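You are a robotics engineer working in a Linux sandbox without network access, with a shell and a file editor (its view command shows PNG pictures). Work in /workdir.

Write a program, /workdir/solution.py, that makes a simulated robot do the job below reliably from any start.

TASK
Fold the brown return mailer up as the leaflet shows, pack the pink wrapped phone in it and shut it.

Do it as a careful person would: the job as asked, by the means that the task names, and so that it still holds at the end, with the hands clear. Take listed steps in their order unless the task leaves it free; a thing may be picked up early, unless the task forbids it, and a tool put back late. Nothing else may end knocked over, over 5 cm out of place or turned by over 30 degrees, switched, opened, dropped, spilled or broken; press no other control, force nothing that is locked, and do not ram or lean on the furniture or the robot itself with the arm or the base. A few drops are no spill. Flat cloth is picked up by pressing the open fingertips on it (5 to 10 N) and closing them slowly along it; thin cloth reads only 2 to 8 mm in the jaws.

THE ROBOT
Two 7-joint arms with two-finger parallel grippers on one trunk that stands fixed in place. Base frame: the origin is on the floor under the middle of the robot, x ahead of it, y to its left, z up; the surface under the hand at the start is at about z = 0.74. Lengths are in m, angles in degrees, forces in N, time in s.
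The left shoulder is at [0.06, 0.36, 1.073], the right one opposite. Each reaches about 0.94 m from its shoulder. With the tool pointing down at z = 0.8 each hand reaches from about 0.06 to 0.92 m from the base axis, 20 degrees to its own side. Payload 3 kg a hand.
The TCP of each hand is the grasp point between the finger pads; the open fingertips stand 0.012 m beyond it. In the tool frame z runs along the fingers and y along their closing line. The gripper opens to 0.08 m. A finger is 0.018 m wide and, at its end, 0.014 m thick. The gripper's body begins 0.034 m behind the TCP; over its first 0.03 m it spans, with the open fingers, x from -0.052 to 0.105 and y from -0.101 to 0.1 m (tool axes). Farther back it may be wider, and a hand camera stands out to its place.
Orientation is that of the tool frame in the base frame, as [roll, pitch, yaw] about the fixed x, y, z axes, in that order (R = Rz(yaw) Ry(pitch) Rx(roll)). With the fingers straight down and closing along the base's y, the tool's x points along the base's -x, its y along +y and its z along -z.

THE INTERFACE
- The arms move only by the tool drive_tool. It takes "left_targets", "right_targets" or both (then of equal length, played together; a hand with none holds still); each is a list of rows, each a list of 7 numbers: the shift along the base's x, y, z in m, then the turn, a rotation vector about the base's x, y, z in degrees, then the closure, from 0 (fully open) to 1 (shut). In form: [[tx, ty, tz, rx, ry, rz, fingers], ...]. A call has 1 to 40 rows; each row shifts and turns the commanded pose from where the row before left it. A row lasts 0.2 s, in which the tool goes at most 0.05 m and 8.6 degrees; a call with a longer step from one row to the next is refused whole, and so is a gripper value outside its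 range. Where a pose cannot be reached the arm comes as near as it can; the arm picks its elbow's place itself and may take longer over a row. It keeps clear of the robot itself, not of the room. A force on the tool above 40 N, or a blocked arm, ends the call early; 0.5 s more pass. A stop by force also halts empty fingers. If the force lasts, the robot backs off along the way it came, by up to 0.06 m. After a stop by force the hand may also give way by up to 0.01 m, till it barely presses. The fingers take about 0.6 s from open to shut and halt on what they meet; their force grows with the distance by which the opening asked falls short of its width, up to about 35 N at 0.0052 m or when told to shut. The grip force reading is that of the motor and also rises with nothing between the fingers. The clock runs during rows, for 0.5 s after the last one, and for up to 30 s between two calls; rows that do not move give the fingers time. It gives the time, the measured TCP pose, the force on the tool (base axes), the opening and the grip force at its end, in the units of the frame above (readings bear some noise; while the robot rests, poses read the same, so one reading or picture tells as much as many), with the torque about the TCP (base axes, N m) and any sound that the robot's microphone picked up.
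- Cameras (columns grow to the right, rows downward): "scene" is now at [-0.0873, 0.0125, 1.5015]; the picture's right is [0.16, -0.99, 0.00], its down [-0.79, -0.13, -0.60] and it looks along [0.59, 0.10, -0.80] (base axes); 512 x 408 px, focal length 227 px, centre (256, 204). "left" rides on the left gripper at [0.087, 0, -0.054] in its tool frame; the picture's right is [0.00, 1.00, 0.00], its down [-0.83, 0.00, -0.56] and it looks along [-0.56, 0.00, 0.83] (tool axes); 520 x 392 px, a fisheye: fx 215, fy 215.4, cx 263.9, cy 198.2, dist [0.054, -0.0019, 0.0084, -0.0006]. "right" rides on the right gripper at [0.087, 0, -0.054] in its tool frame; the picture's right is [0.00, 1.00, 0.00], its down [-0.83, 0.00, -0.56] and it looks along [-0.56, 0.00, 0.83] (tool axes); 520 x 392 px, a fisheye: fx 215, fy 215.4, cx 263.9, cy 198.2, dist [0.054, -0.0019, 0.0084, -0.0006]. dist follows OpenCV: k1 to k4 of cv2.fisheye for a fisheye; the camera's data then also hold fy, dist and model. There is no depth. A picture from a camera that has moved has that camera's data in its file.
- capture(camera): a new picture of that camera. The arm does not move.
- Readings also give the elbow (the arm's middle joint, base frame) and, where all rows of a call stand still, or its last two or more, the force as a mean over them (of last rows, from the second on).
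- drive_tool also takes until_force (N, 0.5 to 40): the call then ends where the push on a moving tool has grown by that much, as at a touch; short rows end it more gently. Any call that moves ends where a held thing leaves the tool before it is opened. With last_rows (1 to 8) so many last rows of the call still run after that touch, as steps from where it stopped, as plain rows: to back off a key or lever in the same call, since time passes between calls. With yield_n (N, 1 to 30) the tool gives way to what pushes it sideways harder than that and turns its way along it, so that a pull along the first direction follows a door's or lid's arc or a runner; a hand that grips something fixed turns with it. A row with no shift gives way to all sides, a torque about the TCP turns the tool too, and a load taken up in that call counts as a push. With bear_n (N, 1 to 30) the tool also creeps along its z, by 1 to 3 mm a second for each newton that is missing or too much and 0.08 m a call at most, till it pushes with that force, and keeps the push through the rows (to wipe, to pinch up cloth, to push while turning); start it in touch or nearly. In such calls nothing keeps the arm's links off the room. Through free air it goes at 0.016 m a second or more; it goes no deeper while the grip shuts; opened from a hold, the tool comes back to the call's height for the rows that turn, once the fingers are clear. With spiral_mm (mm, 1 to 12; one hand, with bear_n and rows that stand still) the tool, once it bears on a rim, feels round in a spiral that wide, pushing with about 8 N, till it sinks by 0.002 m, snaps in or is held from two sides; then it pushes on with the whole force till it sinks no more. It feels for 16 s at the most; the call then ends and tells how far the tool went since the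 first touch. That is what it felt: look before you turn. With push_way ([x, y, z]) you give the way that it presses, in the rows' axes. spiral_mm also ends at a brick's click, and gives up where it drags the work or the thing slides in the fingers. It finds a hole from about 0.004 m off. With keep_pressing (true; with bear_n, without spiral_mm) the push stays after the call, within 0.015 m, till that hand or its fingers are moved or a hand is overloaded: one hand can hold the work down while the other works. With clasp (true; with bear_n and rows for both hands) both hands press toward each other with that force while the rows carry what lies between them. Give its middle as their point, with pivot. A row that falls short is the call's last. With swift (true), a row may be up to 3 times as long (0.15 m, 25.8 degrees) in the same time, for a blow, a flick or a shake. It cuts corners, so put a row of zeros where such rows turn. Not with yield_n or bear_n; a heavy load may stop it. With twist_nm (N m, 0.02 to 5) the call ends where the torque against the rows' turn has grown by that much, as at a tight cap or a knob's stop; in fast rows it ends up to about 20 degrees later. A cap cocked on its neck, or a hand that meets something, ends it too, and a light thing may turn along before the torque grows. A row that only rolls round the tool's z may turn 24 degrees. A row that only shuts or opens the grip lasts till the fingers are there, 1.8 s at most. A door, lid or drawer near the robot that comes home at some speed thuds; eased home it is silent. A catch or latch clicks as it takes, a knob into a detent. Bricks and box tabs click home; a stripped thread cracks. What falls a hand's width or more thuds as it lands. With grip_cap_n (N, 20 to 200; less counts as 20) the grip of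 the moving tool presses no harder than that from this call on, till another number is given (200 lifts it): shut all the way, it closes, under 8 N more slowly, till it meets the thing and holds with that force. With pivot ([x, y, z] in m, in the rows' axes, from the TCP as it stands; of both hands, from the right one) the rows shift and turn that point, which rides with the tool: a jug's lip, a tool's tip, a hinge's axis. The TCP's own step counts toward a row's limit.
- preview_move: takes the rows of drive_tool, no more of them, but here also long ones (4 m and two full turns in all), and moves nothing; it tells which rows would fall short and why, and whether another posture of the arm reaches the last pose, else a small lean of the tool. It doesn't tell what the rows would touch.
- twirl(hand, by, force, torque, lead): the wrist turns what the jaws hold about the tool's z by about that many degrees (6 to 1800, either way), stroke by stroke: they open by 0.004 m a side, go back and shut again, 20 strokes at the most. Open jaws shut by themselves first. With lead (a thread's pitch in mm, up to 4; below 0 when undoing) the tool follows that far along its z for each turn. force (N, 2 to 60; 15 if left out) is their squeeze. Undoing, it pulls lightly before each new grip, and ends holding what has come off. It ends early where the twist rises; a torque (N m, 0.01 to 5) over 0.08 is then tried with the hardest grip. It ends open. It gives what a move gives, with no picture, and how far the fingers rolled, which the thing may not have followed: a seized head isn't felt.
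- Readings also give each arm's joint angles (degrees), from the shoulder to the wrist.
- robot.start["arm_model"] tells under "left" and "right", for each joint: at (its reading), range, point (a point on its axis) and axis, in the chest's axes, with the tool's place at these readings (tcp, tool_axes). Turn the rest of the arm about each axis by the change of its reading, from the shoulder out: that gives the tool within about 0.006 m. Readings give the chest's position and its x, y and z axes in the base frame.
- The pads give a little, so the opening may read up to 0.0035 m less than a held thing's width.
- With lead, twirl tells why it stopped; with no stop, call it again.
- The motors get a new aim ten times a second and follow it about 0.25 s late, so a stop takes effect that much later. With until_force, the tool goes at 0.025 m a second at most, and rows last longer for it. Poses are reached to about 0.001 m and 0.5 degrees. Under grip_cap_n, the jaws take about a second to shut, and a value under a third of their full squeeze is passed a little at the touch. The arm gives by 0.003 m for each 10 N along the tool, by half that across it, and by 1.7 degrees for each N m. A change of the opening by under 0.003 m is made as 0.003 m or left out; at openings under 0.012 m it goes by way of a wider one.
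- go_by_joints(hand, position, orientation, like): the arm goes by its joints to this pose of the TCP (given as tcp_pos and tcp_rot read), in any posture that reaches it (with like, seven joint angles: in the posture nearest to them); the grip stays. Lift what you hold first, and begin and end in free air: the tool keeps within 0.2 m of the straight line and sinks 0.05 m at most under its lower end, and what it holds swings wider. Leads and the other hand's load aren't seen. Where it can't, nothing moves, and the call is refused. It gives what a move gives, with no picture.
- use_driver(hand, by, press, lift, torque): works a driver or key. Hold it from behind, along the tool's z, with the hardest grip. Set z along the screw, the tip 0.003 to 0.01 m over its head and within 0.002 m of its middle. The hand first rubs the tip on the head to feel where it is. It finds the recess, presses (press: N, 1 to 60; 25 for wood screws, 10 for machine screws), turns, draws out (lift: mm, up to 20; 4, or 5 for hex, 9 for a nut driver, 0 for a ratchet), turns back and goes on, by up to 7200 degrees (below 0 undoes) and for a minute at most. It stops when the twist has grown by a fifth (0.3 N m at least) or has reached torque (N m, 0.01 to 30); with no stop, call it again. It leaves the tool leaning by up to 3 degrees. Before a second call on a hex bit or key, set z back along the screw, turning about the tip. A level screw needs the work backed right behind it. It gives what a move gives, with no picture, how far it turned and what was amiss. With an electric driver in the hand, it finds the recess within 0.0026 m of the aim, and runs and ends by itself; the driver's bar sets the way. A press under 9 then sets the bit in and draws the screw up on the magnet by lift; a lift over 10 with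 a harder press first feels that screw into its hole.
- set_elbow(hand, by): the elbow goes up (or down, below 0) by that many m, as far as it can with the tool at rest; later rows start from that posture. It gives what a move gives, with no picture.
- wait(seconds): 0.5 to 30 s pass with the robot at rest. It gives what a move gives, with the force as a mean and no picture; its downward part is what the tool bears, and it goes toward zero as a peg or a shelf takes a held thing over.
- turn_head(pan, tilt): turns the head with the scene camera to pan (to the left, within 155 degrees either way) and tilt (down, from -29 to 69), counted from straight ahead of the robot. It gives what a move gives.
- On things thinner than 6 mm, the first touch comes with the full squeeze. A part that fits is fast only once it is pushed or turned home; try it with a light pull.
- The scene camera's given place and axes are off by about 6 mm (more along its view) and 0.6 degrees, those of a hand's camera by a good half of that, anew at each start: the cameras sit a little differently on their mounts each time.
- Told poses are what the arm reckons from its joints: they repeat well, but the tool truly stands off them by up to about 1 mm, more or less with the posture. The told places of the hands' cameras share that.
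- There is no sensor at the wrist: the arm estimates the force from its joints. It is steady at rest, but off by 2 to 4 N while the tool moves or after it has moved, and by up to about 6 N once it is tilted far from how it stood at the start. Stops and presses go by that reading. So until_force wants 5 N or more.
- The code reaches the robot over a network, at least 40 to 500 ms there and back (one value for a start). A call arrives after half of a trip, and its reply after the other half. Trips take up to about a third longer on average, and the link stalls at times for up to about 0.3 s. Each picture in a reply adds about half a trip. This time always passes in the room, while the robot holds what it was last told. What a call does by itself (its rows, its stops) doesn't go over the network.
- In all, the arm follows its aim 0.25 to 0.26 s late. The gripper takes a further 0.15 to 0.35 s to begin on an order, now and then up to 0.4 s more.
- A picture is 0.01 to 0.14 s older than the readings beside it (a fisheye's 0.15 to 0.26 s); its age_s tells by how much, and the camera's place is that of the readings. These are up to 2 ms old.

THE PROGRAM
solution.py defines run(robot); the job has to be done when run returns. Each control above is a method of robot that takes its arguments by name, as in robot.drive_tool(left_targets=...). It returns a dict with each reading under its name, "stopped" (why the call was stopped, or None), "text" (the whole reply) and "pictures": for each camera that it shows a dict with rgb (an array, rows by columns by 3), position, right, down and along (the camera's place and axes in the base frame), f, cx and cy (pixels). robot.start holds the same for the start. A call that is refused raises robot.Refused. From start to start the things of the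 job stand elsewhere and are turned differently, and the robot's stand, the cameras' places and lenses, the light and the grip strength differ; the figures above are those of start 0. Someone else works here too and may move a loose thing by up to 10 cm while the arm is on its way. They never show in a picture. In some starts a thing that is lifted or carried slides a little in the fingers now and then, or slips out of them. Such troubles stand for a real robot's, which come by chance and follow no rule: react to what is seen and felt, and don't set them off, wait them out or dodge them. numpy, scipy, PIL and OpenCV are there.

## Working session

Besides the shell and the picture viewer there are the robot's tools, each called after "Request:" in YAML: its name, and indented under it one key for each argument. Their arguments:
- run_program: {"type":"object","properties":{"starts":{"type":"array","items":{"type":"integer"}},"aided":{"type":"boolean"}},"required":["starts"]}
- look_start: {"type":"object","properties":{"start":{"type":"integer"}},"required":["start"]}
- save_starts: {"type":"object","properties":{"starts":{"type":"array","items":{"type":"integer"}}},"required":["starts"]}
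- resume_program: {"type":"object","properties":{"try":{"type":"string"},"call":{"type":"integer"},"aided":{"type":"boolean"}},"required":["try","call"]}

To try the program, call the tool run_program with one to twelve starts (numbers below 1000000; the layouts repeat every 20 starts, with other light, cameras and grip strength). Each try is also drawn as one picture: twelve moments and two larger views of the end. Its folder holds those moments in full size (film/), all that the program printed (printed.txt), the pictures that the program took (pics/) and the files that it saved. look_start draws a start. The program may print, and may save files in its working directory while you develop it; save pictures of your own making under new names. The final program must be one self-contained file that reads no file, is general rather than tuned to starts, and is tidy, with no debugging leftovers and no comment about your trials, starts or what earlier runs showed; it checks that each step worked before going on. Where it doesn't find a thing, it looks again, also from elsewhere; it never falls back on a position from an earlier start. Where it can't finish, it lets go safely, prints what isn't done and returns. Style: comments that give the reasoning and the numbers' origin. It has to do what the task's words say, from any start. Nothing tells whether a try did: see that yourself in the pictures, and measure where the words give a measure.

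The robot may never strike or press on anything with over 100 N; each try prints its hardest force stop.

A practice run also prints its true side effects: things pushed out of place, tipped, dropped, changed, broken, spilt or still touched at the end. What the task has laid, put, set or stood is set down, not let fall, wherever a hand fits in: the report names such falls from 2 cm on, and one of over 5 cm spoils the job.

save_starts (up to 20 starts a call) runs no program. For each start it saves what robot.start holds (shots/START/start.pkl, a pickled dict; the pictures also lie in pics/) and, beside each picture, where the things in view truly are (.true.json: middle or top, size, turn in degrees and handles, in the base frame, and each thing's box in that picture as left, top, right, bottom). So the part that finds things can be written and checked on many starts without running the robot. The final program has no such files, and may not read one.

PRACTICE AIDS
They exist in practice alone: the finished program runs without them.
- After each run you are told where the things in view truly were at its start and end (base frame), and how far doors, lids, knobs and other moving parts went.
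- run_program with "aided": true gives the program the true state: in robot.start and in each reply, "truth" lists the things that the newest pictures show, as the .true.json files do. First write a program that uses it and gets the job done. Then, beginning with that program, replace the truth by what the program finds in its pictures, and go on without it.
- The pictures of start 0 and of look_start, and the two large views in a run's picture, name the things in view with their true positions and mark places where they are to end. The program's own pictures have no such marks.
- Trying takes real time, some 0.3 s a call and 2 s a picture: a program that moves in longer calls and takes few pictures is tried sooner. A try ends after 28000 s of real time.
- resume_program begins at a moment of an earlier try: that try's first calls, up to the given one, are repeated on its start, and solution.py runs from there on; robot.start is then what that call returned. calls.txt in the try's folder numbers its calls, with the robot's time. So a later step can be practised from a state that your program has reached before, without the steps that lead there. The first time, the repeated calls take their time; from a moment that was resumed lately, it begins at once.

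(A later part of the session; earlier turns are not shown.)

```bash
cd /workdir && cat src/00_head.py src/10_arms.py
```

```text
"""Fold the return mailer as its leaflet shows, pack the phone in it and shut it.

Order of work: slide the flat blank to a free spot, raise the front and back walls, turn the
blank to face the robot, fold the four ears in, roll both side walls over into their slots, lay
the phone in, crease the lid's wings and tuck flap, and shut the lid.

Lengths are in mm, angles in degrees, forces in N. Most poses are given in the box frame: its
origin lies on the table under the middle of the base panel, x runs along the long side, y toward
the lid, z up. Side +1 is the end at +x, side -1 the other.
"""
from itertools import zip_longest
from typing import NamedTuple

import cv2
import numpy as np
from scipy import ndimage
from scipy.optimize import least_squares
from scipy.spatial.transform import Rotation

LEFT, RIGHT = "left", "right"
HANDS = (LEFT, RIGHT)
OUTWARD = {LEFT: 1, RIGHT: -1}  # the sign of the base's y on each hand's own side
X, Y, Z = np.eye(3)


class Snag(Exception):
    """A step did not go as it should."""


class OutOfReach(Snag):
    """An arm came only near a pose."""


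def sin(degrees):
    return np.sin(np.radians(degrees))


def cos(degrees):
    return np.cos(np.radians(degrees))


def wrap(degrees):
    return (degrees + 180) % 360 - 180


def vec(x, y, z=0.0):
    return np.array([x, y, z], float)


def spin(axis, degrees):
    """The matrix of a turn about a unit axis."""
    return Rotation.from_rotvec(np.asarray(axis, float) * degrees, degrees=True).as_matrix()


def steps(first, last, most):
    """Even values from just after first up to last, no more than most apart."""
    return np.linspace(first, last, max(1, int(np.ceil(abs(last - first) / most))) + 1)[1:]


# ---------------------------------------------------------------------------------------------
# The arms
# ---------------------------------------------------------------------------------------------

TIP = 12.4  # the fingertips stand this far beyond the TCP
HALF_FINGER = 9.0  # half of a finger's width, along the tool's x
FINGER = 14.0  # a finger's thickness, along the closing line
PAD_GIVE = 0.3  # by how much fingertips and card yield to a light touch
OPEN = 80.0
FAST = 45.0  # mm a row; the robot allows 50
TURN = 8.0  # degrees a row; the robot allows 8.6
SHOULDERS = {hand: vec(60, 360 * OUTWARD[hand], 333) for hand in HANDS}  # z over the table
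# Rolls of the upper arm. With the elbow out the hands can work close together; with it in, the
# last joint stays in its range where a hand leans toward the robot.
ELBOW_OUT, ELBOW_IN = 25, -15


class Pose(NamedTuple):
    """Where a hand is to be, how wide its jaws are (None: as before) and how fast it goes there."""

    p: np.ndarray
    R: np.ndarray
    w: float = None
    speed: float = FAST

    def moved(self, shift):
        return self._replace(p=self.p + shift)

    def at_least(self, height):
        return self.moved(Z * max(height - self.p[2], 0))

    def backed(self, distance):
        """Drawn back along the fingers."""
        return self.moved(-distance * self.R[:, 2])

    def turned(self, turn, about=(0, 0, 0)):
        return self._replace(p=about + turn @ (self.p - about), R=turn @ self.R)

    def jaws(self, width):
        return self._replace(w=width)

    def slow(self, speed):
        return self._replace(speed=speed)


class Leg(NamedTuple):
    step: np.ndarray
    count: int
    end: Pose


def leaning(toward, degrees, camera):
    """A hand whose wrist leans that far toward a level direction, its camera on the given side."""
    z = -Z * cos(degrees) - np.asarray(toward) * sin(degrees)
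    x = camera - z * (camera @ z)
    x = x / np.linalg.norm(x)
    return np.column_stack([x, np.cross(z, x), z])


def upright(camera):
    return leaning(X, 0, camera)


def touching(point, R, width, corner=0.0):
    """The pose whose fingertips are at point; corner picks their edge along the tool's x."""
    return Pose(point - R @ (corner, 0, TIP), R, width)


def descent(pose, height=22):
    """Down to a pose on the table or the card: the last 7 mm slowly, as the arm lags its aim."""
    return [pose.moved(Z * height).slow(25), pose.moved(Z * 7).slow(8), pose.slow(2)]


class Arms:
    """Moves the hands through poses that are given in the current frame."""

    def __init__(self, robot):
        self.robot = robot
        self.reply = robot.start
        self.clicks = 0
        self.table = {hand: 740.0 for hand in HANDS}  # as each arm reckons it; set by touch
        self.set_frame(0, 0, 0)
        self.aim = {}
        for hand in HANDS:
            self.aim[hand] = self.reading(hand)

    def set_frame(self, x, y, yaw):
        self.origin, self.axes = vec(x, y), spin(Z, yaw)

    def to_base(self, hand, pose):
        return pose.turned(self.axes).moved(self.origin + Z * self.table[hand])

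    def to_frame(self, hand, pose):
        return pose.moved(-self.origin - Z * self.table[hand]).turned(self.axes.T)

    def reading(self, hand):
        R = Rotation.from_euler("xyz", self.reply[hand + "_tcp_rot"], degrees=True).as_matrix()
        return Pose(np.multiply(self.reply[hand + "_tcp_pos"], 1000), R, self.width(hand))

    def aimed(self, hand):
        return self.to_frame(hand, self.aim[hand]).slow(FAST)

    def actual(self, hand):
        return self.to_frame(hand, self.reading(hand))

    def width(self, hand):
        return 1000 * self.reply[hand + "_gripper_width"]

    def force(self, hand):
        return self.axes.T @ self.reply[hand + "_ft_force"]

    def miss(self, hand):
        """How far the hand is from its aim; a degree counts as 2 mm."""
        reading, aim = self.reading(hand), self.aim[hand]
        return max(np.linalg.norm(reading.p - aim.p), 2 * np.degrees(Rotation.from_matrix(reading.R @ aim.R.T).magnitude()))

    def resync(self, hand):
        """Rows are relative to the robot's own aim, which a stop sets back to where the hand is."""
        self.aim[hand] = self.reading(hand).jaws(self.aim[hand].w)

    def legs(self, hand, way):
        """For each pose of a way: the step to it as a row would give it, and the rows that it takes."""
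        legs, last = [], self.aim[hand]
        for pose in way:
            pose = self.to_base(hand, pose.jaws(last.w) if pose.w is None else pose)
            shift = pose.p - last.p
            turn = Rotation.from_matrix(pose.R @ last.R.T).as_rotvec(degrees=True)
            count = max(np.linalg.norm(shift) / pose.speed, np.linalg.norm(turn) / TURN)
            legs.append(Leg(np.r_[shift / 1000, turn], max(1, int(np.ceil(count - 1e-6))), pose))
            last = pose
        return legs

    def move(self, ways, still=0):
        """Play a list of poses for each hand named, pose for pose in step; then stand still."""
        legs = {hand: self.legs(hand, way) for hand, way in ways.items()}
        counts = [max(leg.count for leg in pair if leg) for pair in zip_longest(*legs.values())]
        rows = {}
        for hand, own in legs.items():
            rows[hand] = [[*(leg.step / count).tolist(), float(np.clip(1 - leg.end.w / OPEN, 0, 1))]
                          for leg, count in zip(own, counts) for _ in range(count)]
            rows[hand] += [[0.0] * 6 + rows[hand][-1][6:]] * (sum(counts) + still - len(rows[hand]))
        ends = {hand: own[-1].end for hand, own in legs.items()}
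        for first in range(0, sum(counts) + still, 40):
            self.take(self.robot.drive_tool(
                **{hand + "_targets": own[first:first + 40] for hand, own in rows.items()}))
            if self.reply["stopped"] or "out of reach" in self.reply["text"]:
                return self.cut_short(ways, ends, still)
        self.aim.update(ends)

    def cut_short(self, ways, ends, still):
        for hand in ways:
            self.aim[hand] = self.reading(hand).jaws(ends[hand].w)
        why = self.reply["stopped"]
        if not why:
            raise OutOfReach("a pose is out of reach")
        # Card that gives way between closing jaws is reported as lost, though nothing was held.
        if "left the tool" not in why or max(np.linalg.norm(ends[hand].p - self.aim[hand].p) for hand in ways) > 15:
            raise Snag(why)
        self.move({hand: [way[-1].slow(5)] for hand, way in ways.items()}, still)

    def reach(self, ways):
        """A move that ends in free air, where the hands have to arrive within 2.5 mm."""
        for _ in range(3):
            try:
                self.move(ways, still=2)
            except OutOfReach:
                ways = {hand: way[-2:] for hand, way in ways.items()}
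                continue
            ways = {hand: way[-1:] for hand, way in ways.items() if self.miss(hand) > 2.5}
            if not ways:
                return
            for hand in ways:
                self.resync(hand)
        raise Snag("a hand cannot reach its place")

    def take(self, reply):
        self.reply = reply
        self.clicks += "click" in reply["text"]

    def go(self, hand, way, still=0):
        self.move({hand: way}, still)

    def grip(self, hand, width):
        """Two more rows pass, since the jaws begin up to 0.4 s late."""
        self.go(hand, [self.aimed(hand).jaws(width)], still=2)

    def wait(self, seconds):
        self.take(self.robot.wait(seconds=seconds))

    def set_posture(self, hand, roll):
        """Give the upper arm that roll, with the hand at rest high up and its camera outward.

        The robot moves its joints as little as it can, so the posture drifts from job to job.
        """
        model, now = self.robot.start["arm_model"][hand], np.array(self.reply[hand + "_joint angles"])

        def tool(angles):
            pose = Pose(np.array(model["tcp"]), np.transpose(model["tool_axes"]))
            for point, axis, by in reversed(list(zip(model["point"], model["axis"], angles - model["at"]))):
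                pose = pose.turned(spin(axis, by), np.array(point))
            return np.r_[1000 * pose.p, 200 * pose.R.ravel()]

        ahead, aside, _ = self.aim[hand].p - SHOULDERS[hand]
        inward = -OUTWARD[hand] * np.degrees(np.arctan2(aside, ahead))
        guess, goal = [inward - roll, -10, roll, 145, 0, 40, inward - 90], tool(now)
        like = least_squares(lambda angles: np.r_[tool(angles) - goal, angles[2] - roll], guess).x
        if np.abs(like - now).max() > 8:
            self.take(self.robot.go_by_joints(hand=hand, position=self.reply[hand + "_tcp_pos"],
                                              orientation=self.reply[hand + "_tcp_rot"], like=like.tolist()))
            self.resync(hand)

    def spread(self, hand):
        """The wrist bulges 125 mm toward the other arm; with the elbow lower it turns away."""
        self.take(self.robot.set_elbow(hand=hand, by=-0.035))

    def gather(self, hand):
        """An arm that is drawn back with its elbow to one side would wind its shoulder up."""
        if abs(self.reply[hand + "_joint angles"][2]) > 40:
            self.take(self.robot.set_elbow(hand=hand, by=0.2))
```

```bash
cd /workdir && cat src/20_card.py src/30_sight.py
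```

```text
# ---------------------------------------------------------------------------------------------
# The mailer and the hands as shapes
# ---------------------------------------------------------------------------------------------

# Sizes of the blank, measured in rectified pictures of it. The creases lie at mid thickness.
HALF_CARD = 1.5
HALF_LENGTH = 93.3  # middle of the base to a side wall's crease
HALF_WIDTH = 51.5  # middle of the base to the front or back wall's crease
FRONT_HEIGHT = 44.0
BACK_HEIGHT = 45.0
EAR_CREASE = 90.0
OUTER_HEIGHT, TOP_WIDTH, INNER_HEIGHT = 45.1, 6.8, 41.3  # the three strips of a side wall
SIDE_FLAP = OUTER_HEIGHT + TOP_WIDTH + INNER_HEIGHT
LID_DEPTH = 99.8
WING_CREASE = 82.0
TUCK_DEPTH = 39.0
LID_FLAP = BACK_HEIGHT + LID_DEPTH + TUCK_DEPTH
SIDES = (1, -1)


class Panel(NamedTuple):
    """Its plane has u along its crease and v away from it; way turns the parent's axes to these."""

    parent: str
    crease: tuple
    way: float
    outline: list


def named(part, side):
    return f"{part} {side:+d}"


def mirrored(half):
    return half + [(-u, v) for u, v in reversed(half)]


def make_panels():
    def strip(half, depth):
        return mirrored([(half, 0), (half, depth)])

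    # The blank can rock about its back crease, so base and back wall are each hinged to the table.
    panels = {
        "base": Panel(None, (0, HALF_WIDTH), 180, strip(HALF_LENGTH, 2 * HALF_WIDTH)),
        "front": Panel("base", (0, 2 * HALF_WIDTH), 0, mirrored(
            [(EAR_CREASE, 0), (EAR_CREASE, FRONT_HEIGHT), (11, FRONT_HEIGHT), (7, 37), (2, 34)])),
        "back": Panel(None, (0, HALF_WIDTH), 0, strip(EAR_CREASE, BACK_HEIGHT)),
        "lid": Panel("back", (0, BACK_HEIGHT), 0, strip(WING_CREASE, LID_DEPTH)),
        "tuck": Panel("lid", (0, LID_DEPTH), 0, mirrored(
            [(76, 0), (76, 17), (73, 28), (65, 36), (54, TUCK_DEPTH)])),
    }
    ear = [(1.6, 0), (42.6, 0), (42.6, 22), (28, 46), (1.6, 46)]
    wing = [(1, 0), (93, 0), (81, 34), (42, 34), (20, 23), (8, 13)]
    inner = mirrored([(48, 0), (46, INNER_HEIGHT), (10, INNER_HEIGHT), (9, 46)])
    for s in SIDES:
        outer, top = named("outer", s), named("top", s)
        panels.update({
            outer: Panel("base", (-s * HALF_LENGTH, HALF_WIDTH), 90 * s, strip(51, OUTER_HEIGHT)),
            top: Panel(outer, (0, OUTER_HEIGHT), 0, strip(50, TOP_WIDTH)),
            named("inner", s): Panel(top, (0, TOP_WIDTH), 0, inner),
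            named("front ear", s): Panel("front", (-s * EAR_CREASE, 0), 90 * s, [(s * u, v) for u, v in ear]),
            named("back ear", s): Panel("back", (s * EAR_CREASE, 0), -90 * s, [(-s * u, v) for u, v in ear]),
            named("wing", s): Panel("lid", (s * WING_CREASE, 0), -90 * s, [(-s * u, v) for u, v in wing]),
        })
    return panels


PANELS = make_panels()
CREASES = list(PANELS)  # each goes by the name of the panel that it turns


def lineage(name):
    return [name] + lineage(PANELS[name].parent) if name else []


def rim_samples(spacing=5.0):
    """Points along every outline: their panel, place and tangent, and the panel's creases."""
    owner, place, tangent = [], [], []
    for index, panel in enumerate(PANELS.values()):
        corners = np.array([vec(u, v) for u, v in panel.outline])
        for a, b in zip(corners, np.roll(corners, -1, axis=0)):
            count = int(np.ceil(np.linalg.norm(b - a) / spacing))
            # The corner itself has no one tangent; it serves only for drawing.
            for share in np.r_[0, (np.arange(count) + 0.5) / count]:
                owner.append(index)
                place.append(a + share * (b - a))
                tangent.append((b - a) / np.linalg.norm(b - a) * (share > 0))
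    return np.array(owner), np.array(place), np.array(tangent)


RIM_OWNER, RIM_PLACE, RIM_TANGENT = rim_samples()
RIM_STARTS = np.flatnonzero(np.diff(RIM_OWNER)) + 1
# MOVES[panel, crease]: whether turning the crease carries the panel along.
MOVES = np.array([[crease in lineage(name) for crease in CREASES] for name in PANELS])


def flat_blank(x, y, yaw, z):
    """A state of the mailer: its pose and each crease's angle."""
    return dict(dict.fromkeys(CREASES, 0.0), x=x, y=y, z=z, yaw=yaw)


def panel_frames(state):
    """Origins and axes of all panels in the base frame."""
    frames = {None: (vec(state["x"], state["y"], state["z"] + HALF_CARD), spin(Z, state["yaw"]))}
    for name, panel in PANELS.items():
        origin, axes = frames[panel.parent]
        a, b = panel.way, state[name]
        bend = np.array([[cos(a), -sin(a) * cos(b), sin(a) * sin(b)],
                         [sin(a), cos(a) * cos(b), -cos(a) * sin(b)],
                         [0, sin(b), cos(b)]])
        frames[name] = (origin + axes @ vec(*panel.crease), axes @ bend)
    origins, axes = zip(*(frames[name] for name in PANELS))
    return np.array(origins), np.array(axes)


def on_panel(state, name, u, v):
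    """A point of a panel, in the box frame."""
    origins, axes = panel_frames(dict(state, x=0, y=0, z=0, yaw=0))
    index = list(PANELS).index(name)
    return origins[index] + axes[index] @ vec(u, v)


def rim(state):
    """The rim samples in the base frame, with their tangents and their panels' normals."""
    origins, axes = panel_frames(state)
    own = axes[RIM_OWNER]
    return (origins[RIM_OWNER] + np.einsum("nij,nj->ni", own, RIM_PLACE),
            np.einsum("nij,nj->ni", own, RIM_TANGENT), own[:, :, 2])


def hand_blocks(width):
    """A hand as blocks (low corner, high corner) in its tool frame."""
    half = width / 2
    blocks = [((-32, -102, -100), (32, 102, -44)), ((-22, -102, -44), (22, 102, -34)),  # body
              ((-52, -17, -83), (-26, 17, -42)),  # the box opposite the camera
              ((-50, -50, -270), (50, 50, -100)),  # wrist
              ((-9, half, -6), (9, half + 14, TIP)), ((-9, -half - 14, -6), (9, -half, TIP)),
              ((-11, half + 2, -34), (11, half + 26, -6)), ((-11, -half - 26, -34), (11, -half - 2, -6)),
              ((30, -18, -80), (105, 18, -44))]  # camera; must stay last
    return np.array(blocks, float)


def block_points(low, high, spacing):
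    lines = [np.linspace(a, b, int(np.ceil((b - a) / spacing)) + 1) for a, b in zip(low, high)]
    return np.stack(np.meshgrid(*lines), axis=-1).reshape(-1, 3)


def hand_points(pose):
    return np.vstack([block_points(*block, 35) for block in hand_blocks(pose.w)]) @ pose.R.T + pose.p


def lowest(points, cell=15):
    """Of the points over each cell of the table, the lowest."""
    points = points[np.argsort(points[:, 2])]
    return points[np.unique(np.floor(points[:, :2] / cell), axis=0, return_index=True)[1]]


# ---------------------------------------------------------------------------------------------
# Seeing
# ---------------------------------------------------------------------------------------------

# Hues are log ratios of the channels, taken against the table in the same picture. That cancels
# light and colour cast: in log(red / blue) grey lies 0.5 above the table and the card 0.95.
CARD_HUE = 0.95
MOUNT_SPREAD = {"scene": (8.0, 0.7), LEFT: (4.0, 0.45), RIGHT: (4.0, 0.45)}  # mm, degrees
FISHEYE_RIM = 250  # px; beyond it the fisheye's picture is black


class View:
    """A picture with its camera. mounts maps each camera to its error: 3 shifts, then 3 turns."""

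    def __init__(self, camera, picture, hands, mounts):
        self.camera, self.picture, self.mounts = camera, picture, mounts
        self.told_place = np.multiply(picture["position"], 1000)
        told = np.column_stack([picture["right"], picture["down"], picture["along"]])
        self.told_axes = Rotation.from_matrix(told).as_matrix()
        self.fisheye = picture.get("model") == "fisheye"
        self.focal = np.array([picture["f"], picture.get("fy", picture["f"])])
        self.centre = np.array([picture["cx"], picture["cy"]])
        self.shape = picture["rgb"].shape[:2]
        self.hidden = self.hidden_by(hands)
        self.sort_colours()

    def sort_colours(self):
        # The 8 keeps the grain of dark pixels from swinging the ratios.
        rgb = cv2.GaussianBlur(self.picture["rgb"].astype(np.float32), (0, 0), 0.7) + 8
        red, green, blue = np.log(rgb).transpose(2, 0, 1)
        warm, greenish = red - blue, green - (red + blue) / 2
        bluish = (warm < -0.25) & ~self.hidden
        if bluish.sum() < 500:
            raise Snag("the table is not in the picture")
        table = np.median(warm[bluish])
        self.brown = (warm - table) / CARD_HUE
        # The wrapping lacks green by 0.2 to 0.25 against table and card alike.
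        self.pink = (greenish - np.median(greenish[bluish]) < -0.12) & (self.brown > 0.5) & (self.brown < 1.15)
        # Nil on card of any brightness, its dark cut edges included, and linear across a blur.
        self.not_card = rgb[..., 2] - rgb[..., 0] * np.float32(np.exp(-table - CARD_HUE))
        self.evidence = np.clip((self.brown - 0.74) * 5, -1, 1) * ~(self.hidden | self.pink)

    def place(self):
        mount = self.mounts[self.camera]
        turn = Rotation.from_rotvec(mount[3:], degrees=True).as_matrix()
        return self.told_place + self.told_axes @ mount[:3], self.told_axes @ turn

    def distort(self, angle):
        return angle * np.polyval([*self.picture["dist"][::-1], 1], angle ** 2)

    def pixels(self, points):
        origin, axes = self.place()
        local = (points - origin) @ axes
        if self.fisheye:
            radius = np.maximum(np.hypot(local[..., 0], local[..., 1]), 1e-9)
            scale = self.distort(np.minimum(np.arctan2(radius, local[..., 2]), 1.7)) / radius
        else:
            scale = 1 / np.maximum(local[..., 2], 20)
        return local[..., :2] * scale[..., None] * self.focal + self.centre

    def rays(self, pixels):
        flat = (pixels - self.centre) / self.focal
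        if self.fisheye:
            radius = np.maximum(np.linalg.norm(flat, axis=-1, keepdims=True), 1e-9)
            angles = np.linspace(0, 1.7, 200)
            angle = np.interp(radius, self.distort(angles), angles)
            local = np.concatenate([flat / radius * np.sin(angle), np.cos(angle)], axis=-1)
        else:
            local = np.concatenate([flat, np.ones_like(flat[..., :1])], axis=-1)
        return local @ self.place()[1].T

    def hidden_by(self, hands):
        """The pixels that show a hand, or nothing at all; worked out on every fourth."""
        rows, columns = self.shape
        grid = np.stack(np.meshgrid(np.arange(1.5, columns, 4), np.arange(1.5, rows, 4)), axis=-1)
        rays, origin = self.rays(grid), self.place()[0]
        hidden = self.fisheye & (np.linalg.norm(grid - self.centre, axis=-1) > FISHEYE_RIM)
        for hand, pose in hands.items():
            start, along = (origin - pose.p) @ pose.R, rays @ pose.R + 1e-9
            for low, high in hand_blocks(pose.w)[:-1 if hand == self.camera else None]:
                a, b = (low - 2 - start) / along, (high + 2 - start) / along
                enter, leave = np.minimum(a, b).max(-1), np.maximum(a, b).min(-1)
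                hidden |= (enter < leave) & (leave > 0)
        hidden = cv2.dilate(hidden.astype(np.uint8), np.ones((3, 3), np.uint8))
        return cv2.resize(hidden, (columns, rows), interpolation=cv2.INTER_NEAREST) > 0

    @staticmethod
    def sample(image, pixels, outside=0.0):
        pixels = pixels.astype(np.float32)
        return cv2.remap(image.astype(np.float32, copy=False), pixels[..., 0], pixels[..., 1],
                         cv2.INTER_LINEAR, borderValue=outside)

    def silhouette(self, points, normals):
        mask = np.zeros(self.shape, np.uint8)
        for depth in np.linspace(-HALF_CARD, HALF_CARD, 3):
            outlines = np.round(self.pixels(points + depth * normals) * 8).astype(np.int32)
            for outline in np.split(outlines, RIM_STARTS):
                cv2.fillPoly(mask, [outline], 1, shift=3)
        return mask

    def edges(self, points, tangents, normals, reach):
        """Match the silhouette of the model with the card's edges within reach px.

        Returns the samples that should show, their points, the picture's normals there and the
        distances to the edges found (nan where there is none).
        """
        middle = self.pixels(points)
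        along = self.pixels(points + tangents) - middle
        length = np.linalg.norm(along, axis=1, keepdims=True)
        across = along[:, ::-1] * (1, -1) / np.maximum(length, 1e-9)
        # Each sample may bound the silhouette to either side, with the face that lies that way.
        index = np.tile(np.flatnonzero(length[:, 0] > 0.08), 2)
        across = across[index] * np.repeat((1, -1), len(index) // 2)[:, None]
        face = np.sign(((self.pixels(points + normals) - middle)[index] * across).sum(1))
        corner = points[index] + HALF_CARD * face[:, None] * normals[index]
        start = self.pixels(corner)
        probes = start[:, None] + np.array([2.0, 4.0])[:, None] * across[:, None]
        covered = self.silhouette(points, normals) | self.hidden
        shows = self.sample(covered, probes, 1.0).max(1) < 0.5
        shows &= self.sample(self.hidden, (start - 3 * across)[:, None], 1.0)[:, 0] < 0.5
        index, corner, across, start = index[shows], corner[shows], across[shows], start[shows]
        if not len(index):
            return index, corner, across, np.zeros(0)
        offsets = np.arange(-reach - 3, reach + 4)
        line = start[:, None] + offsets[:, None] * across[:, None]
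        level, brown = self.sample(self.not_card, line), self.sample(self.brown, line)
        slope = np.gradient(level, axis=1)
        before, here, after = slope[:, 2:-4], slope[:, 3:-3], slope[:, 4:-2]
        inside = np.maximum(brown[:, :-6], brown[:, 1:-5])
        outside = np.minimum(brown[:, 6:], brown[:, 5:-1])
        good = (here >= before) & (here > after) & (here > 1.5) & (inside > 0.66) & (outside < 0.62)
        good &= inside - outside > 0.3
        merit = good * np.sqrt(np.abs(here)) * np.exp(-(offsets[3:-3] / reach) ** 2)
        best = np.arange(len(index)), merit.argmax(1)
        curve = np.minimum(before[best] - 2 * here[best] + after[best], -1e-6)
        distance = offsets[3:-3][best[1]] + (before[best] - after[best]) / (2 * curve)
        return index, corner, across, np.where(good[best], distance, np.nan)


def overlap(views, state):
    """How well the model's silhouettes cover what is brown, in pixels."""
    points, _, normals = rim(state)
    return sum(float((view.silhouette(points, normals) * view.evidence).sum()) for view in views)


def square(half, spacing):
    """Level shifts on a square grid about zero."""
    line = np.arange(-half, half + 1e-6, spacing)
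    return np.array([vec(x, y) for x in line for y in line])


def search(views, state, shifts, turns):
    """The state, shifted and turned so that most of its surface falls on brown."""
    points = rim(state)[0]
    middles = np.array([part.mean(0) for part in np.split(points, RIM_STARTS)])[RIM_OWNER]
    origin = vec(state["x"], state["y"])
    surface = (0.85 * points + 0.15 * middles)[::8] - origin
    scores = np.zeros((len(turns), len(shifts)))
    for row, turn in zip(scores, turns):
        places = surface @ spin(Z, turn).T + origin + shifts[:, None]
        for view in views:
            row += view.sample(view.evidence, view.pixels(places)).mean(1)
    # Among equals, the smallest change.
    scores -= 1e-5 * (np.abs(turns)[:, None] + np.linalg.norm(shifts, axis=1))
    turn, shift = np.unravel_index(scores.argmax(), scores.shape)
    return dict(state, x=state["x"] + shifts[shift, 0], y=state["y"] + shifts[shift, 1],
                yaw=wrap(state["yaw"] + turns[turn]))


def scan(views, state, creases):
    """Try each crease at all its angles. One that the silhouettes can't tell stays as expected."""
    expected, state = state, dict(state)
    for crease in list(creases) * 2:
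        angles = np.r_[state[crease], np.arange(-72 if crease == "lid" else -24, 115, 6.0)]
        scores = [overlap(views, dict(state, **{crease: angle})) for angle in angles]
        state[crease] = angles[np.argmax(scores - 1.5 * np.abs(angles - expected[crease]))]
    return state


def motions(state, keys, index, points):
    """How the given rim points move with one unit of each of the keys of a state."""
    origins, axes = panel_frames(state)
    per_degree = np.radians(1)
    columns = []
    for key in keys:
        if key in ("x", "y", "z"):
            columns.append(np.broadcast_to(np.eye(3)["xyz".index(key)], points.shape))
        elif key == "yaw":
            columns.append(np.cross(Z, points - vec(state["x"], state["y"])) * per_degree)
        else:
            panel = CREASES.index(key)
            carried = MOVES[RIM_OWNER[index], panel][:, None]
            columns.append(np.cross(axes[panel][:, 0], points - origins[panel]) * per_degree * carried)
    return np.stack(columns, axis=-1)


class Fit(NamedTuple):
    state: dict
    doubt: dict  # the standard error left in each key that was free
    found: np.ndarray  # for each panel, how many edge points were found where the model has them
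    sought: np.ndarray  # ... and how many should have shown

    def support(self, *names):
        panels = [list(PANELS).index(name) for name in names or PANELS]
        return self.found[panels].sum() / max(self.sought[panels].sum(), 1)


def fit(views, state, spread, reaches=(10, 7, 5, 3, 3), calibrate=False):
    """Gauss-Newton fit of the model's silhouettes to the card's edges in all views.

    spread gives the keys that may change, each with its prior standard deviation. With calibrate,
    the errors of the cameras' mounts are fitted too, and changed in place.
    """
    keys, state = list(spread), dict(state)
    cameras = sorted({view.camera for view in views}) if calibrate else []
    mounts = views[0].mounts
    prior = np.r_[[spread[key] for key in keys], *[np.repeat(MOUNT_SPREAD[c], 3) for c in cameras]]
    gone = np.r_[np.zeros(len(keys)), *[mounts[c] for c in cameras]]
    for reach in reaches:
        normal, pull = np.diag(prior ** -2.0), -gone / prior ** 2
        found, sought = np.zeros((2, len(PANELS)))
        shape = rim(state)
        for view in views:
            index, points, across, distance = view.edges(*shape, reach)
            sought += np.bincount(RIM_OWNER[index], minlength=len(PANELS))
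            found += np.bincount(RIM_OWNER[index], np.abs(distance) < 1.5, len(PANELS))
            seen = ~np.isnan(distance)
            if seen.sum() < 5:
                continue
            index, points, across, distance = index[seen], points[seen], across[seen], distance[seen]
            here = view.pixels(points)
            gradient = np.column_stack([((view.pixels(points + e) - here) * across).sum(1) for e in (X, Y, Z)])
            jacobian = np.zeros((len(index), len(prior)))
            jacobian[:, :len(keys)] = np.einsum("ni,nik->nk", gradient, motions(state, keys, index, points))
            if calibrate:
                origin, axes = view.place()
                first = len(keys) + 6 * cameras.index(view.camera)
                jacobian[:, first:first + 3] = -gradient @ axes
                jacobian[:, first + 3:first + 6] = np.radians(np.cross(gradient, points - origin) @ axes)
            # Neighbours on an edge err alike, so each counts as if it were good to 1.5 px only.
            weight = 1 / (1 + (distance / (reach / 3)) ** 2) ** 2 / 1.5 ** 2
            normal += jacobian.T @ (jacobian * weight[:, None])
            pull += jacobian.T @ (distance * weight)
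        change = np.linalg.solve(normal, pull)
        gone += change
        for key, value in zip(keys, change):
            state[key] += value
        for camera, value in zip(cameras, change[len(keys):].reshape(-1, 6)):
            mounts[camera] += value
    return Fit(state, dict(zip(keys, np.sqrt(np.diag(np.linalg.inv(normal))))), found, sought)


PHONE_LENGTH, PHONE_WIDTH, PHONE_HEIGHT = 126.0, 56.0, 22.0
SLEEVE_LENGTH = 110.0  # the pink part; the phone's black end stands out of it


class Phone(NamedTuple):
    middle: np.ndarray  # in the base frame, with z = 0
    yaw: float

    def outline(self):
        return block_points(-vec(PHONE_LENGTH, PHONE_WIDTH) / 2, vec(PHONE_LENGTH, PHONE_WIDTH) / 2, 14) \
            @ spin(Z, self.yaw).T + self.middle


def find_phone(views, floor):
    """The phone, if it lies level at that height, from the nearest view that shows all of it."""
    found = []
    for view in views:
        pink = view.pink & ~view.hidden
        count, labels = cv2.connectedComponents(cv2.dilate(pink.astype(np.uint8), np.ones((3, 3), np.uint8)))
        sizes = np.bincount(labels[pink], minlength=count)
        for label in np.flatnonzero(sizes > 60):
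            hull = cv2.convexHull(np.argwhere(pink & (labels == label))[:, ::-1].astype(np.int32))
            inside = cv2.fillConvexPoly(np.zeros(view.shape, np.uint8), hull, 1) > 0
            # Red parts have a pink fringe, but are red within.
            if sizes[label] < 0.25 * inside.sum() or (view.brown[inside] > 1.3).mean() > 0.1:
                continue
            origin, rays = view.place()[0], view.rays(hull[:, 0].astype(float))
            cut_off = view.sample(view.hidden, hull + 2 * square(1, 1)[:, :2], 1.0).any()
            if cut_off or rays[:, 2].max() > -0.2:
                continue
            # A block's plan is where its silhouette, cast on its top and on its bottom, overlaps.
            top, bottom = ((origin + rays * (floor + z - origin[2]) / rays[:, 2:])[:, :2].astype(np.float32)
                           for z in (PHONE_HEIGHT - 3, 5))
            area, plan = cv2.intersectConvexConvex(top, bottom)
            if area < 100:
                continue
            middle, size, yaw = cv2.minAreaRect(plan)
            if abs(max(size) - SLEEVE_LENGTH) > 12 or abs(min(size) - PHONE_WIDTH) > 12:
                continue
            yaw += 90 * (size[0] < size[1])
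            along = spin(Z, yaw) @ X
            ends = vec(*middle, floor + 17) + np.outer((1, -1), along) * (SLEEVE_LENGTH / 2 + 9)
            light = view.sample(view.picture["rgb"].max(axis=2), view.pixels(ends)[None], 255)[0]
            middle = vec(*middle) + along * np.sign(light[1] - light[0]) * (PHONE_LENGTH - SLEEVE_LENGTH) / 2
            found.append((np.linalg.norm(middle + Z * floor - origin), Phone(middle, yaw)))
    return min(found, key=lambda entry: entry[0])[1] if found else None
```

```bash
cd /workdir && cat src/40_poses.py src/50_table.py
```

```text
# ---------------------------------------------------------------------------------------------
# Hand poses for the folds, in the box frame
# ---------------------------------------------------------------------------------------------

LID_CREASE = vec(0, HALF_WIDTH + 0.8, HALF_CARD + BACK_HEIGHT)  # with the back wall at 89 degrees
RIDGE = HALF_CARD + OUTER_HEIGHT  # height of a side wall's upper creases
TRAVEL = 220.0  # at this height the fingertips pass 20 mm over the upright lid and its tuck flap


def outer_face(crease, flat, fold, angle, radius):
    """A point on the outer face of a flap that has turned by angle from flat toward fold."""
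    return (crease + radius * (flat * cos(angle) + fold * sin(angle))
            + HALF_CARD * (flat * sin(angle) - fold * cos(angle)))


def beside(point, outward, lean, width):
    """Both fingers side by side along a crease, their inner lower edge at point."""
    return touching(point, leaning(outward, lean, outward), width, -HALF_FINGER)


def one_finger(point, R, width, which, back=False, corner=0.0):
    """The finger that lies toward which has the end of its pad, or of its back, at point."""
    line = R[:, 1] * np.sign(R[:, 1] @ which)
    return touching(point - line * (width / 2 + FINGER * back), R, width, corner)


def holding(x, y, toward, lean, width):
    """Open fingertips that pin the flat card. 8 mm of overtravel make about 20 N."""
    return touching(vec(x, y, 2 * HALF_CARD - 8.5), leaning(toward, lean, toward), width, HALF_FINGER)


def pinning(pose, height=22):
    return [pose.moved(Z * (height + 9)), pose.moved(Z * 13).slow(8), pose.slow(2.5)]


def sweeping(crease, outward, length, angle, lean, inset, width):
    """Fingers that fold a flap: first its edge rides up their face, then they ride on the flap."""
    if angle + lean < 90:
        point = outer_face(crease, outward, Z, angle, length) - inset * (outward * sin(lean) + Z * cos(lean))
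    else:
        point = outer_face(crease, outward, Z, angle, length - inset)
    return beside(point, outward, lean, width)


# The blank can be caged by its tuck and front edges, or by the ends of its side flaps.
CAGES = (((vec(0, HALF_WIDTH + LID_FLAP), Y), (vec(0, -HALF_WIDTH - FRONT_HEIGHT), -Y)),
         ((vec(HALF_LENGTH + SIDE_FLAP, 0), X), (vec(-HALF_LENGTH - SIDE_FLAP, 0), -X)))


def caging(cage, yaw, gap, height):
    """Both hands at opposite edges of the flat blank. 58 mm straddle the notch and the tabs."""
    edges = sorted(CAGES[cage], key=lambda edge: -(spin(Z, yaw) @ edge[1])[1])
    return {hand: beside(edge + outward * gap + Z * height, outward, 0, 58)
            for hand, (edge, outward) in zip(HANDS, edges)}


def prising(angle, push):
    """A pad pushed against the front edge, lifting base and front wall about the back crease."""
    radius = 2 * HALF_WIDTH + FRONT_HEIGHT - push
    point = vec(25, HALF_WIDTH - radius * cos(angle), 0.8 + radius * sin(angle))
    return one_finger(point, leaning(-Y, 4, -X), 46, -Y)


# The two hands work 22 to 30 mm off the middle on opposite sides, so that their bodies pass.
FRONT_CREASE = vec(-22, 1 - HALF_WIDTH, HALF_CARD)
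BACK_CREASE = vec(-30, HALF_WIDTH, HALF_CARD)


def on_front(angle):
    # Over 26 degrees of lean the camera would meet the table, until the wall has risen.
    return sweeping(FRONT_CREASE, -Y, FRONT_HEIGHT, angle, np.interp(angle, (22, 60, 100, 140, 172), (26, 35, 35, 26, 6)),
                    np.interp(angle, (22, 45, 130), (7, 6, 11)), 70)


def on_back(angle, radius=None):
    """The back wall is raised by way of the lid, which stays in line with it."""
    inset = np.interp(angle, (45, 85, 135), (9, 14, 90)) if radius is None else LID_FLAP - radius
    return sweeping(BACK_CREASE, Y, LID_FLAP, angle, np.interp(angle, (10, 30, 90, 135, 160), (26, 45, 48, 25, 15)),
                    inset, 70)


BACK_HOLD = holding(-160, 0, -X, 22, 72)  # on the near side flap, out of the way of the falling lid


def at_ear(side, wall, out, inward, wall_angle):
    """Shut fingers, laid nearly level to pass under the lid's wing. wall is -1 for the front.

    Their pushing edge is out from the ear's crease along x and inward from it along y.
    """
    height = 23 + HALF_FINGER * sin(58)
    crease = HALF_WIDTH + height / np.tan(np.radians(wall_angle))
    point = vec(side * (EAR_CREASE + out), wall * (crease - inward + FINGER), height)
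    return touching(point, leaning(side * X, 58, Z), 0, HALF_FINGER)


def past_ear(side, wall, out, inward):
    """One finger of the open hand, thin enough to press an ear almost flat on its wall."""
    lean, height = (16, 27) if wall > 0 else (3, 12)  # at the back the hand leans away from the lid
    crease = HALF_WIDTH + 0.15 * height  # the walls stand at about 81 degrees by then
    point = vec(side * (EAR_CREASE + out), wall * (crease - inward), height)
    return one_finger(point, leaning(-Y, lean, -Y), OPEN, -side * X, back=True, corner=-HALF_FINGER * wall)


def ear_hold(side):
    return holding(-100 * side, 0, -Y, 8, 76)


def on_front_wall(x, lean, height, width):
    """Jaws astride the standing front wall, which they will hold at 88 degrees."""
    outward = np.sign(x) * X
    return touching(vec(x, -HALF_WIDTH - 0.7, height), spin(X, 2) @ leaning(outward, lean, outward), width)


def under_side(side, angle):
    return sweeping(vec(side * HALF_LENGTH, -22, HALF_CARD), side * X, SIDE_FLAP, angle,
                    np.interp(angle, (10, 35), (26, 35)), np.interp(angle, (10, 30), (11, 12)), 0)


def raising_side(side, angle):
    """The back of the inner finger bears 10 mm under the side flap's edge."""
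    outward, lean = side * X, np.interp(angle, (20, 50, 80), (15, 12, 0))
    edge = outer_face(vec(side * HALF_LENGTH, 0, HALF_CARD), outward, Z, angle, SIDE_FLAP)
    point = edge - 10 * (outward * sin(lean) + Z * cos(lean))
    return one_finger(point, leaning(outward, lean, -Y), 44, -outward, back=True)


def rolling_side(side, angle):
    """The same finger lays the flap's upper part over the ears."""
    radius = TOP_WIDTH + np.interp(angle, (50, 90), (32, 41))
    point = outer_face(vec(side * HALF_LENGTH, 0, RIDGE), Z, -side * X, angle, radius)
    return one_finger(point, upright(-Y), 44, -side * X, back=True)


def astride_side(side, x, height, width):
    """Jaws astride the side wall, the inner finger's pad at x."""
    return one_finger(vec(side * x, 0, height), upright(-Y), width, -side * X)


def on_lid_top(side, lid, width, above=0):
    """Jaws over the flat tuck flap, down to the lid, at the end whose wing is to be folded."""
    pose = touching(LID_CREASE + vec(55 * side, 0, LID_DEPTH - 2 + above), leaning(-side * X, 4, -side * X), width)
    return pose.turned(spin(X, lid), LID_CREASE)


def at_wing(side, point, width, back=False):
    """The hand comes in nearly level from the side, astride the upright lid's edge."""
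    return one_finger(LID_CREASE + point + Z * 70.5, leaning(side * X, 70, -Z), width, -Y, back, -HALF_FINGER)


def folding_wing(side, angle, radius, width=50):
    """The front finger pushes the wing round with its back, and past 90 degrees with its pad."""
    return at_wing(side, outer_face(side * WING_CREASE * X, side * X, -Y, angle, radius), width, angle <= 90)


def folding_tuck(side, angle, radius):
    """As for a wing, from above, by the hand that is not at that side's wing."""
    point = outer_face(LID_CREASE + vec(25 * side, 0, LID_DEPTH), Z, -Y, angle, radius)
    return one_finger(point, upright(-side * X), 50, -Y, angle <= 90)


def drawing_lid(lid, tuck, gap=-1.5):
    """Fingertips on the bent tuck flap, 8 mm past its crease, draw the lid forward and down."""
    R = leaning(-Y, np.clip(lid - 35, 0, 28), -Y)
    up, back = spin(X, lid) @ Z, spin(X, lid) @ Y
    normal = spin(X, lid + tuck) @ Y
    point = outer_face(LID_CREASE + LID_DEPTH * up, up, -back, tuck, 8)
    return touching(point + normal * (gap + HALF_FINGER * abs(R[:, 0] @ normal)), R, 60)


def before_tuck(point):
    return beside(point, -Y, 28, 60)


def on_tuck(opening, angle, radius=29):
    """The fingers on the tuck flap, bent by angle, of a lid that stands that far open."""
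    along, down = spin(X, 90 - opening) @ Z, -spin(X, 90 - opening) @ Y
    return before_tuck(outer_face(LID_CREASE + LID_DEPTH * along, along, down, angle, radius))


def hooking(hand, opening, lean=36, width=59):
    """One finger behind the back wall, the other on the lid, so that the pushes balance."""
    reach = width * cos(lean) - 1.2
    point = LID_CREASE + vec(0, -reach, reach * np.tan(np.radians(opening)) + HALF_CARD / cos(opening))
    return one_finger(point, leaning(Y, lean, -OUTWARD[hand] * X), width, -Y)


def on_phone(phone, camera, width=OPEN, height=10):
    """Jaws across the phone, in the frame in which it is given."""
    return touching(phone.middle + Z * height, upright(camera), width)


def hand_at(side):
    """With the box facing the robot, its +x end lies to the robot's right."""
    return RIGHT if side > 0 else LEFT


# ---------------------------------------------------------------------------------------------
# The table: where there is room, and how to get the blank there
# ---------------------------------------------------------------------------------------------

BLANK_MIDDLE = vec(0, 50)  # of the smallest circle round the flat blank; its weight acts near it
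BLANK = lowest(rim(flat_blank(0, 0, 0, 0))[0], 20)


class Needs(NamedTuple):
    """What a stretch of work takes, in the box frame."""

    yaw: float
    card: np.ndarray  # points that the card will occupy
    hands: list  # (hand, pose) at their farthest
    borne: list  # places that need the table under them

    def points(self):
        return lowest(np.vstack([self.card] + [hand_points(pose) for _, pose in self.hands])) @ spin(Z, self.yaw).T


def arm_margin(hand, pose, origins):
    """How far a pose, shifted by each origin, is within what the arm can do."""
    # The wrist's centre lies 207 mm behind the TCP and 88 mm off the tool's axis; it can be
    # 215 to 700 mm from the shoulder. The robot keeps its TCP over 215 mm ahead of its own axis.
    flange = origins + pose.p - 207 * pose.R[:, 2] - SHOULDERS[hand]
    axial = flange @ pose.R[:, 2]
    wrist = np.hypot(axial, np.sqrt(np.maximum((flange ** 2).sum(-1) - axial ** 2, 0)) - 88)
    return np.minimum.reduce([700 - wrist, wrist - 215, origins[:, 0] + pose.p[0] - 215])


class Table:
    """A map from above, of how far each place is from other things and from the table's edge."""

    CELL = 5.0
    CORNER, FAR_CORNER = vec(0, -750), vec(1200, 900)

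    def __init__(self, views, height):
        self.shape = tuple(np.round((self.FAR_CORNER - self.CORNER) / self.CELL).astype(int)[1::-1] + 1)
        self.cells = block_points(self.CORNER, self.FAR_CORNER, self.CELL).reshape(*self.shape, 3)
        places = self.cells + Z * height
        # A thing hides the table behind it from one camera, but seldom from all.
        blue = np.zeros(self.shape, bool)
        for view in views:
            blue |= view.sample(np.where(view.hidden, 1, view.brown), view.pixels(places), 1.0) < 0.25
        blue = ndimage.binary_opening(blue, np.ones((3, 3)))
        labels, count = ndimage.label(blue)
        if not count:
            raise Snag("the table is not found")
        sizes = np.bincount(labels[blue])
        top = np.argwhere(sizes[labels] * blue > 0.05 * sizes.max())[:, ::-1].astype(np.int32)
        self.top = cv2.fillConvexPoly(np.zeros(self.shape, np.uint8), cv2.convexHull(top), 1) > 0
        self.inside = self.signed_distance(self.top)
        self.things = ~blue & (self.inside > 15)  # the edge itself is ragged in the pictures

    def signed_distance(self, mask):
        return (ndimage.distance_transform_edt(mask) - ndimage.distance_transform_edt(~mask)) * self.CELL

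    def index(self, points):
        cell = np.round((points[..., :2] - self.CORNER[:2]) / self.CELL).astype(int)
        return np.clip(cell[..., 1], 0, self.shape[0] - 1), np.clip(cell[..., 0], 0, self.shape[1] - 1)

    def distance_from(self, points):
        clear = np.ones(self.shape, bool)
        clear[self.index(points)] = False
        return ndimage.distance_transform_edt(clear) * self.CELL

    def disregard(self, outlines, margin):
        """Take things of the job, given by convex outlines, off the map."""
        mask = np.zeros(self.shape, np.uint8)
        for outline in outlines:
            cv2.fillConvexPoly(mask, cv2.convexHull(np.column_stack(self.index(outline)[::-1]).astype(np.int32)), 1)
        self.things &= ndimage.distance_transform_edt(mask == 0) * self.CELL > margin
        labels, _ = ndimage.label(self.things)
        self.things &= np.bincount(labels.ravel())[labels] > 12  # smaller specks are glints and fringes
        self.room = self.signed_distance(~self.things)
        # What stands tall, like a leaflet, hides the table up to its far edge. The rest are trays.
        at_far_edge = self.things & (self.inside[self.index(self.cells + 45 * X)] < 0)
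        self.headroom = self.signed_distance(~(np.isin(labels, labels[at_far_edge]) & self.things))

    def margin(self, needs, origins):
        """The least clearance, support or reach to spare, with the box frame at each origin."""
        points, turn = needs.points(), spin(Z, needs.yaw)
        cells, height = self.index(origins[:, None] + points), points[:, 2]
        # Trays are under 30 mm high. Tall things taper by a fifth of their height: easels lean more.
        margins = [np.maximum(self.room[cells], height - 30).min(1), (self.headroom[cells] + 0.2 * height).min(1)]
        margins += [self.inside[self.index(origins + turn @ place)] for place in needs.borne]
        margins += [arm_margin(hand, pose.turned(turn), origins) for hand, pose in needs.hands]
        return np.min(margins, axis=0)

    def best_spot(self, needs, liked):
        origins = liked + square(200, 10)
        margin = self.margin(needs, origins)
        best = np.argmax(np.minimum(margin, 25) - 0.04 * np.linalg.norm(origins - liked, axis=1))
        if margin[best] < -5:
            raise Snag("there is no room on the table to work")
        return origins[best]


def wall_needs():
    """Raising the front and back walls, the lid pointing to the robot's left."""
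    hands = [(RIGHT, on_front(20).moved(-25 * Y)), (LEFT, on_back(5).moved(25 * Y)), (RIGHT, BACK_HOLD),
             (RIGHT, prising(0, 0)), (LEFT, on_back(125))]
    # The side flaps sweep a circle when the blank is turned afterwards.
    circle = np.array([spin(Z, -angle) @ vec(x, y) for angle in range(0, 91, 6)
                       for x in (-187, 187) for y in (-46, 46)])
    return Needs(0, np.vstack([BLANK, circle]), hands, [vec(-160, -50), vec(-160, 50), vec(0, 100), vec(60, -60)])


def side_needs():
    """Folding the ears and side walls and packing, the front wall facing the robot."""
    hands = [(RIGHT, on_phone(Phone(vec(0, 0), 0), X))]
    for side in SIDES:
        worker, holder = hand_at(side), hand_at(-side)
        hands += [(worker, under_side(side, 16).moved(side * 25 * X)), (worker, at_ear(side, 1, 58, -20, 85)),
                  (worker, past_ear(side, 1, 34, 20)), (worker, raising_side(side, 22).moved(side * 15 * X)),
                  (holder, ear_hold(side)), (holder, on_front_wall(-56 * side, 27, 27, 48))]
    card = block_points(vec(-191, -55), vec(191, 55), 20)
    turning = np.array([spin(Z, angle) @ vec(187, y) for angle in range(0, 91, 6) for y in (-46, 46)])
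    return Needs(-90, np.vstack([card, turning]), hands, [vec(x, y) for x in (-160, 160) for y in (-60, 60)])


def lid_needs():
    """Creasing the wings and the tuck flap, and shutting the lid."""
    hands = [(RIGHT, on_tuck(30, 45).moved(-50 * Y)), (LEFT, hooking(LEFT, 30).moved(30 * Y))]
    hands += [(hand_at(side), folding_wing(side, -20, 24).moved(side * 40 * X)) for side in SIDES]
    hands += [(LEFT, on_lid_top(1, -35, 60, 50)), (RIGHT, on_lid_top(-1, -15, 60, 50))]
    card = block_points(vec(-96, -55), vec(96, 55), 20)
    return Needs(-90, card, hands, [vec(x, y) for x in (-100, 100) for y in (-80, 60)])


def plan_slide(table, state, goal):
    """The cheapest way to slide the flat blank to goal, at yaw 0, with changes of cage.

    Returns the first cage, the poses (x, y, yaw) for it, and the poses of the whole way.
    """
    spacing, half, yaws = 15.0, 16, np.arange(0, 360, 7.5)
    size = 2 * half + 1
    middles = goal + BLANK_MIDDLE + square(half * spacing, spacing)
    toll = np.full((len(CAGES), len(yaws), size, size), np.inf)
    for cage, turn in np.ndindex(toll.shape[:2]):
        axes, poses = spin(Z, yaws[turn]), caging(cage, yaws[turn], 8, 1)
        # The hands stay side by side within 55 degrees, or one arm would reach over the other.
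        if abs((axes @ poses[LEFT].R[:, 0])[1]) > cos(55):
            borne = list(BLANK_MIDDLE + square(35, 70))
            margin = table.margin(Needs(yaws[turn], BLANK, list(poses.items()), borne), middles - axes @ BLANK_MIDDLE)
            toll[cage, turn] = 1 + (np.maximum(20 - margin, 0) / 5).reshape(size, size) ** 2
    toll[..., [0, -1], :] = toll[..., [0, -1]] = np.inf
    # In mm of way: a change of cage, 7.5 degrees of turn, a cell along x or y.
    moves = [(0, 1, 300)] + [(axis, by, length) for axis, length in ((1, 20), (2, 15), (3, 15)) for by in (1, -1)]
    cost = np.full(toll.shape, np.inf)
    cost[0, 0, half, half] = 0
    while True:
        options = np.array([np.roll(cost, -by, axis) + length * toll for axis, by, length in moves])
        if not (options.min(0) < cost).any():
            break
        cost = np.minimum(cost, options.min(0))
    middle = vec(state["x"], state["y"]) + spin(Z, state["yaw"]) @ BLANK_MIDDLE
    cell = np.clip(np.round((middle - goal - BLANK_MIDDLE)[:2] / spacing).astype(int) + half, 1, size - 2)
    turn = int(round(state["yaw"] / 7.5)) % len(yaws)
    first = int(np.argmin((cost + 100 * toll)[:, turn, cell[0], cell[1]]))
    node = [first, turn, *cell]
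    if toll[tuple(node)] > 37:  # 10 mm into another thing
        raise Snag("there is no room for the fingers at the blank's edges")
    way, length = [np.r_[middle[:2], state["yaw"]]], None
    while cost[tuple(node)] > 0:
        axis, by, _ = moves[np.argmin(options[(slice(None), *node)])]
        node[axis] = (node[axis] + by) % toll.shape[axis]
        if axis == 0 and length is None:
            length = len(way)
        way.append(np.r_[middles[node[2] * size + node[3], :2], way[-1][2] + wrap(yaws[node[1]] - way[-1][2])])
    way.append(np.r_[(goal + BLANK_MIDDLE)[:2], way[-1][2] - wrap(way[-1][2])])
    way = np.array([np.r_[pose[:2] - (spin(Z, pose[2]) @ BLANK_MIDDLE)[:2], pose[2]] for pose in way])
    # Round the lattice's corners off, keeping both ends.
    stretch = ndimage.uniform_filter1d(np.pad(way[:length], ((1, 1), (0, 0)), "edge"), 3, axis=0, mode="nearest")
    return first, stretch, way


def plan_parking(table, phone, swept):
    """The nearest place for the phone off the swept ground, where the right hand can get at it."""
    away = table.distance_from(swept)
    origins = phone.middle + square(400, 10)
    best = None
    for yaw in range(150, 301, 30):  # the hand's camera toward the robot or its right
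        lying = Phone(vec(0, 0), 0)
        needs = Needs(yaw, lying.outline(), [(RIGHT, on_phone(lying, X))], [vec(-70, 0), vec(70, 0)])
        gap = away[table.index(origins[:, None] + Phone(vec(0, 0), yaw).outline())].min(1)
        margin = np.minimum(table.margin(needs, origins), gap - 10)
        merit = np.minimum(margin, 20) - 0.02 * np.linalg.norm(origins - phone.middle, axis=1)
        if best is None or merit.max() > best[0]:
            best = merit.max(), margin[merit.argmax()], Phone(origins[merit.argmax()], yaw)
    if best[1] < 0:
        raise Snag("there is no room to put the phone aside")
    return best[2]
```

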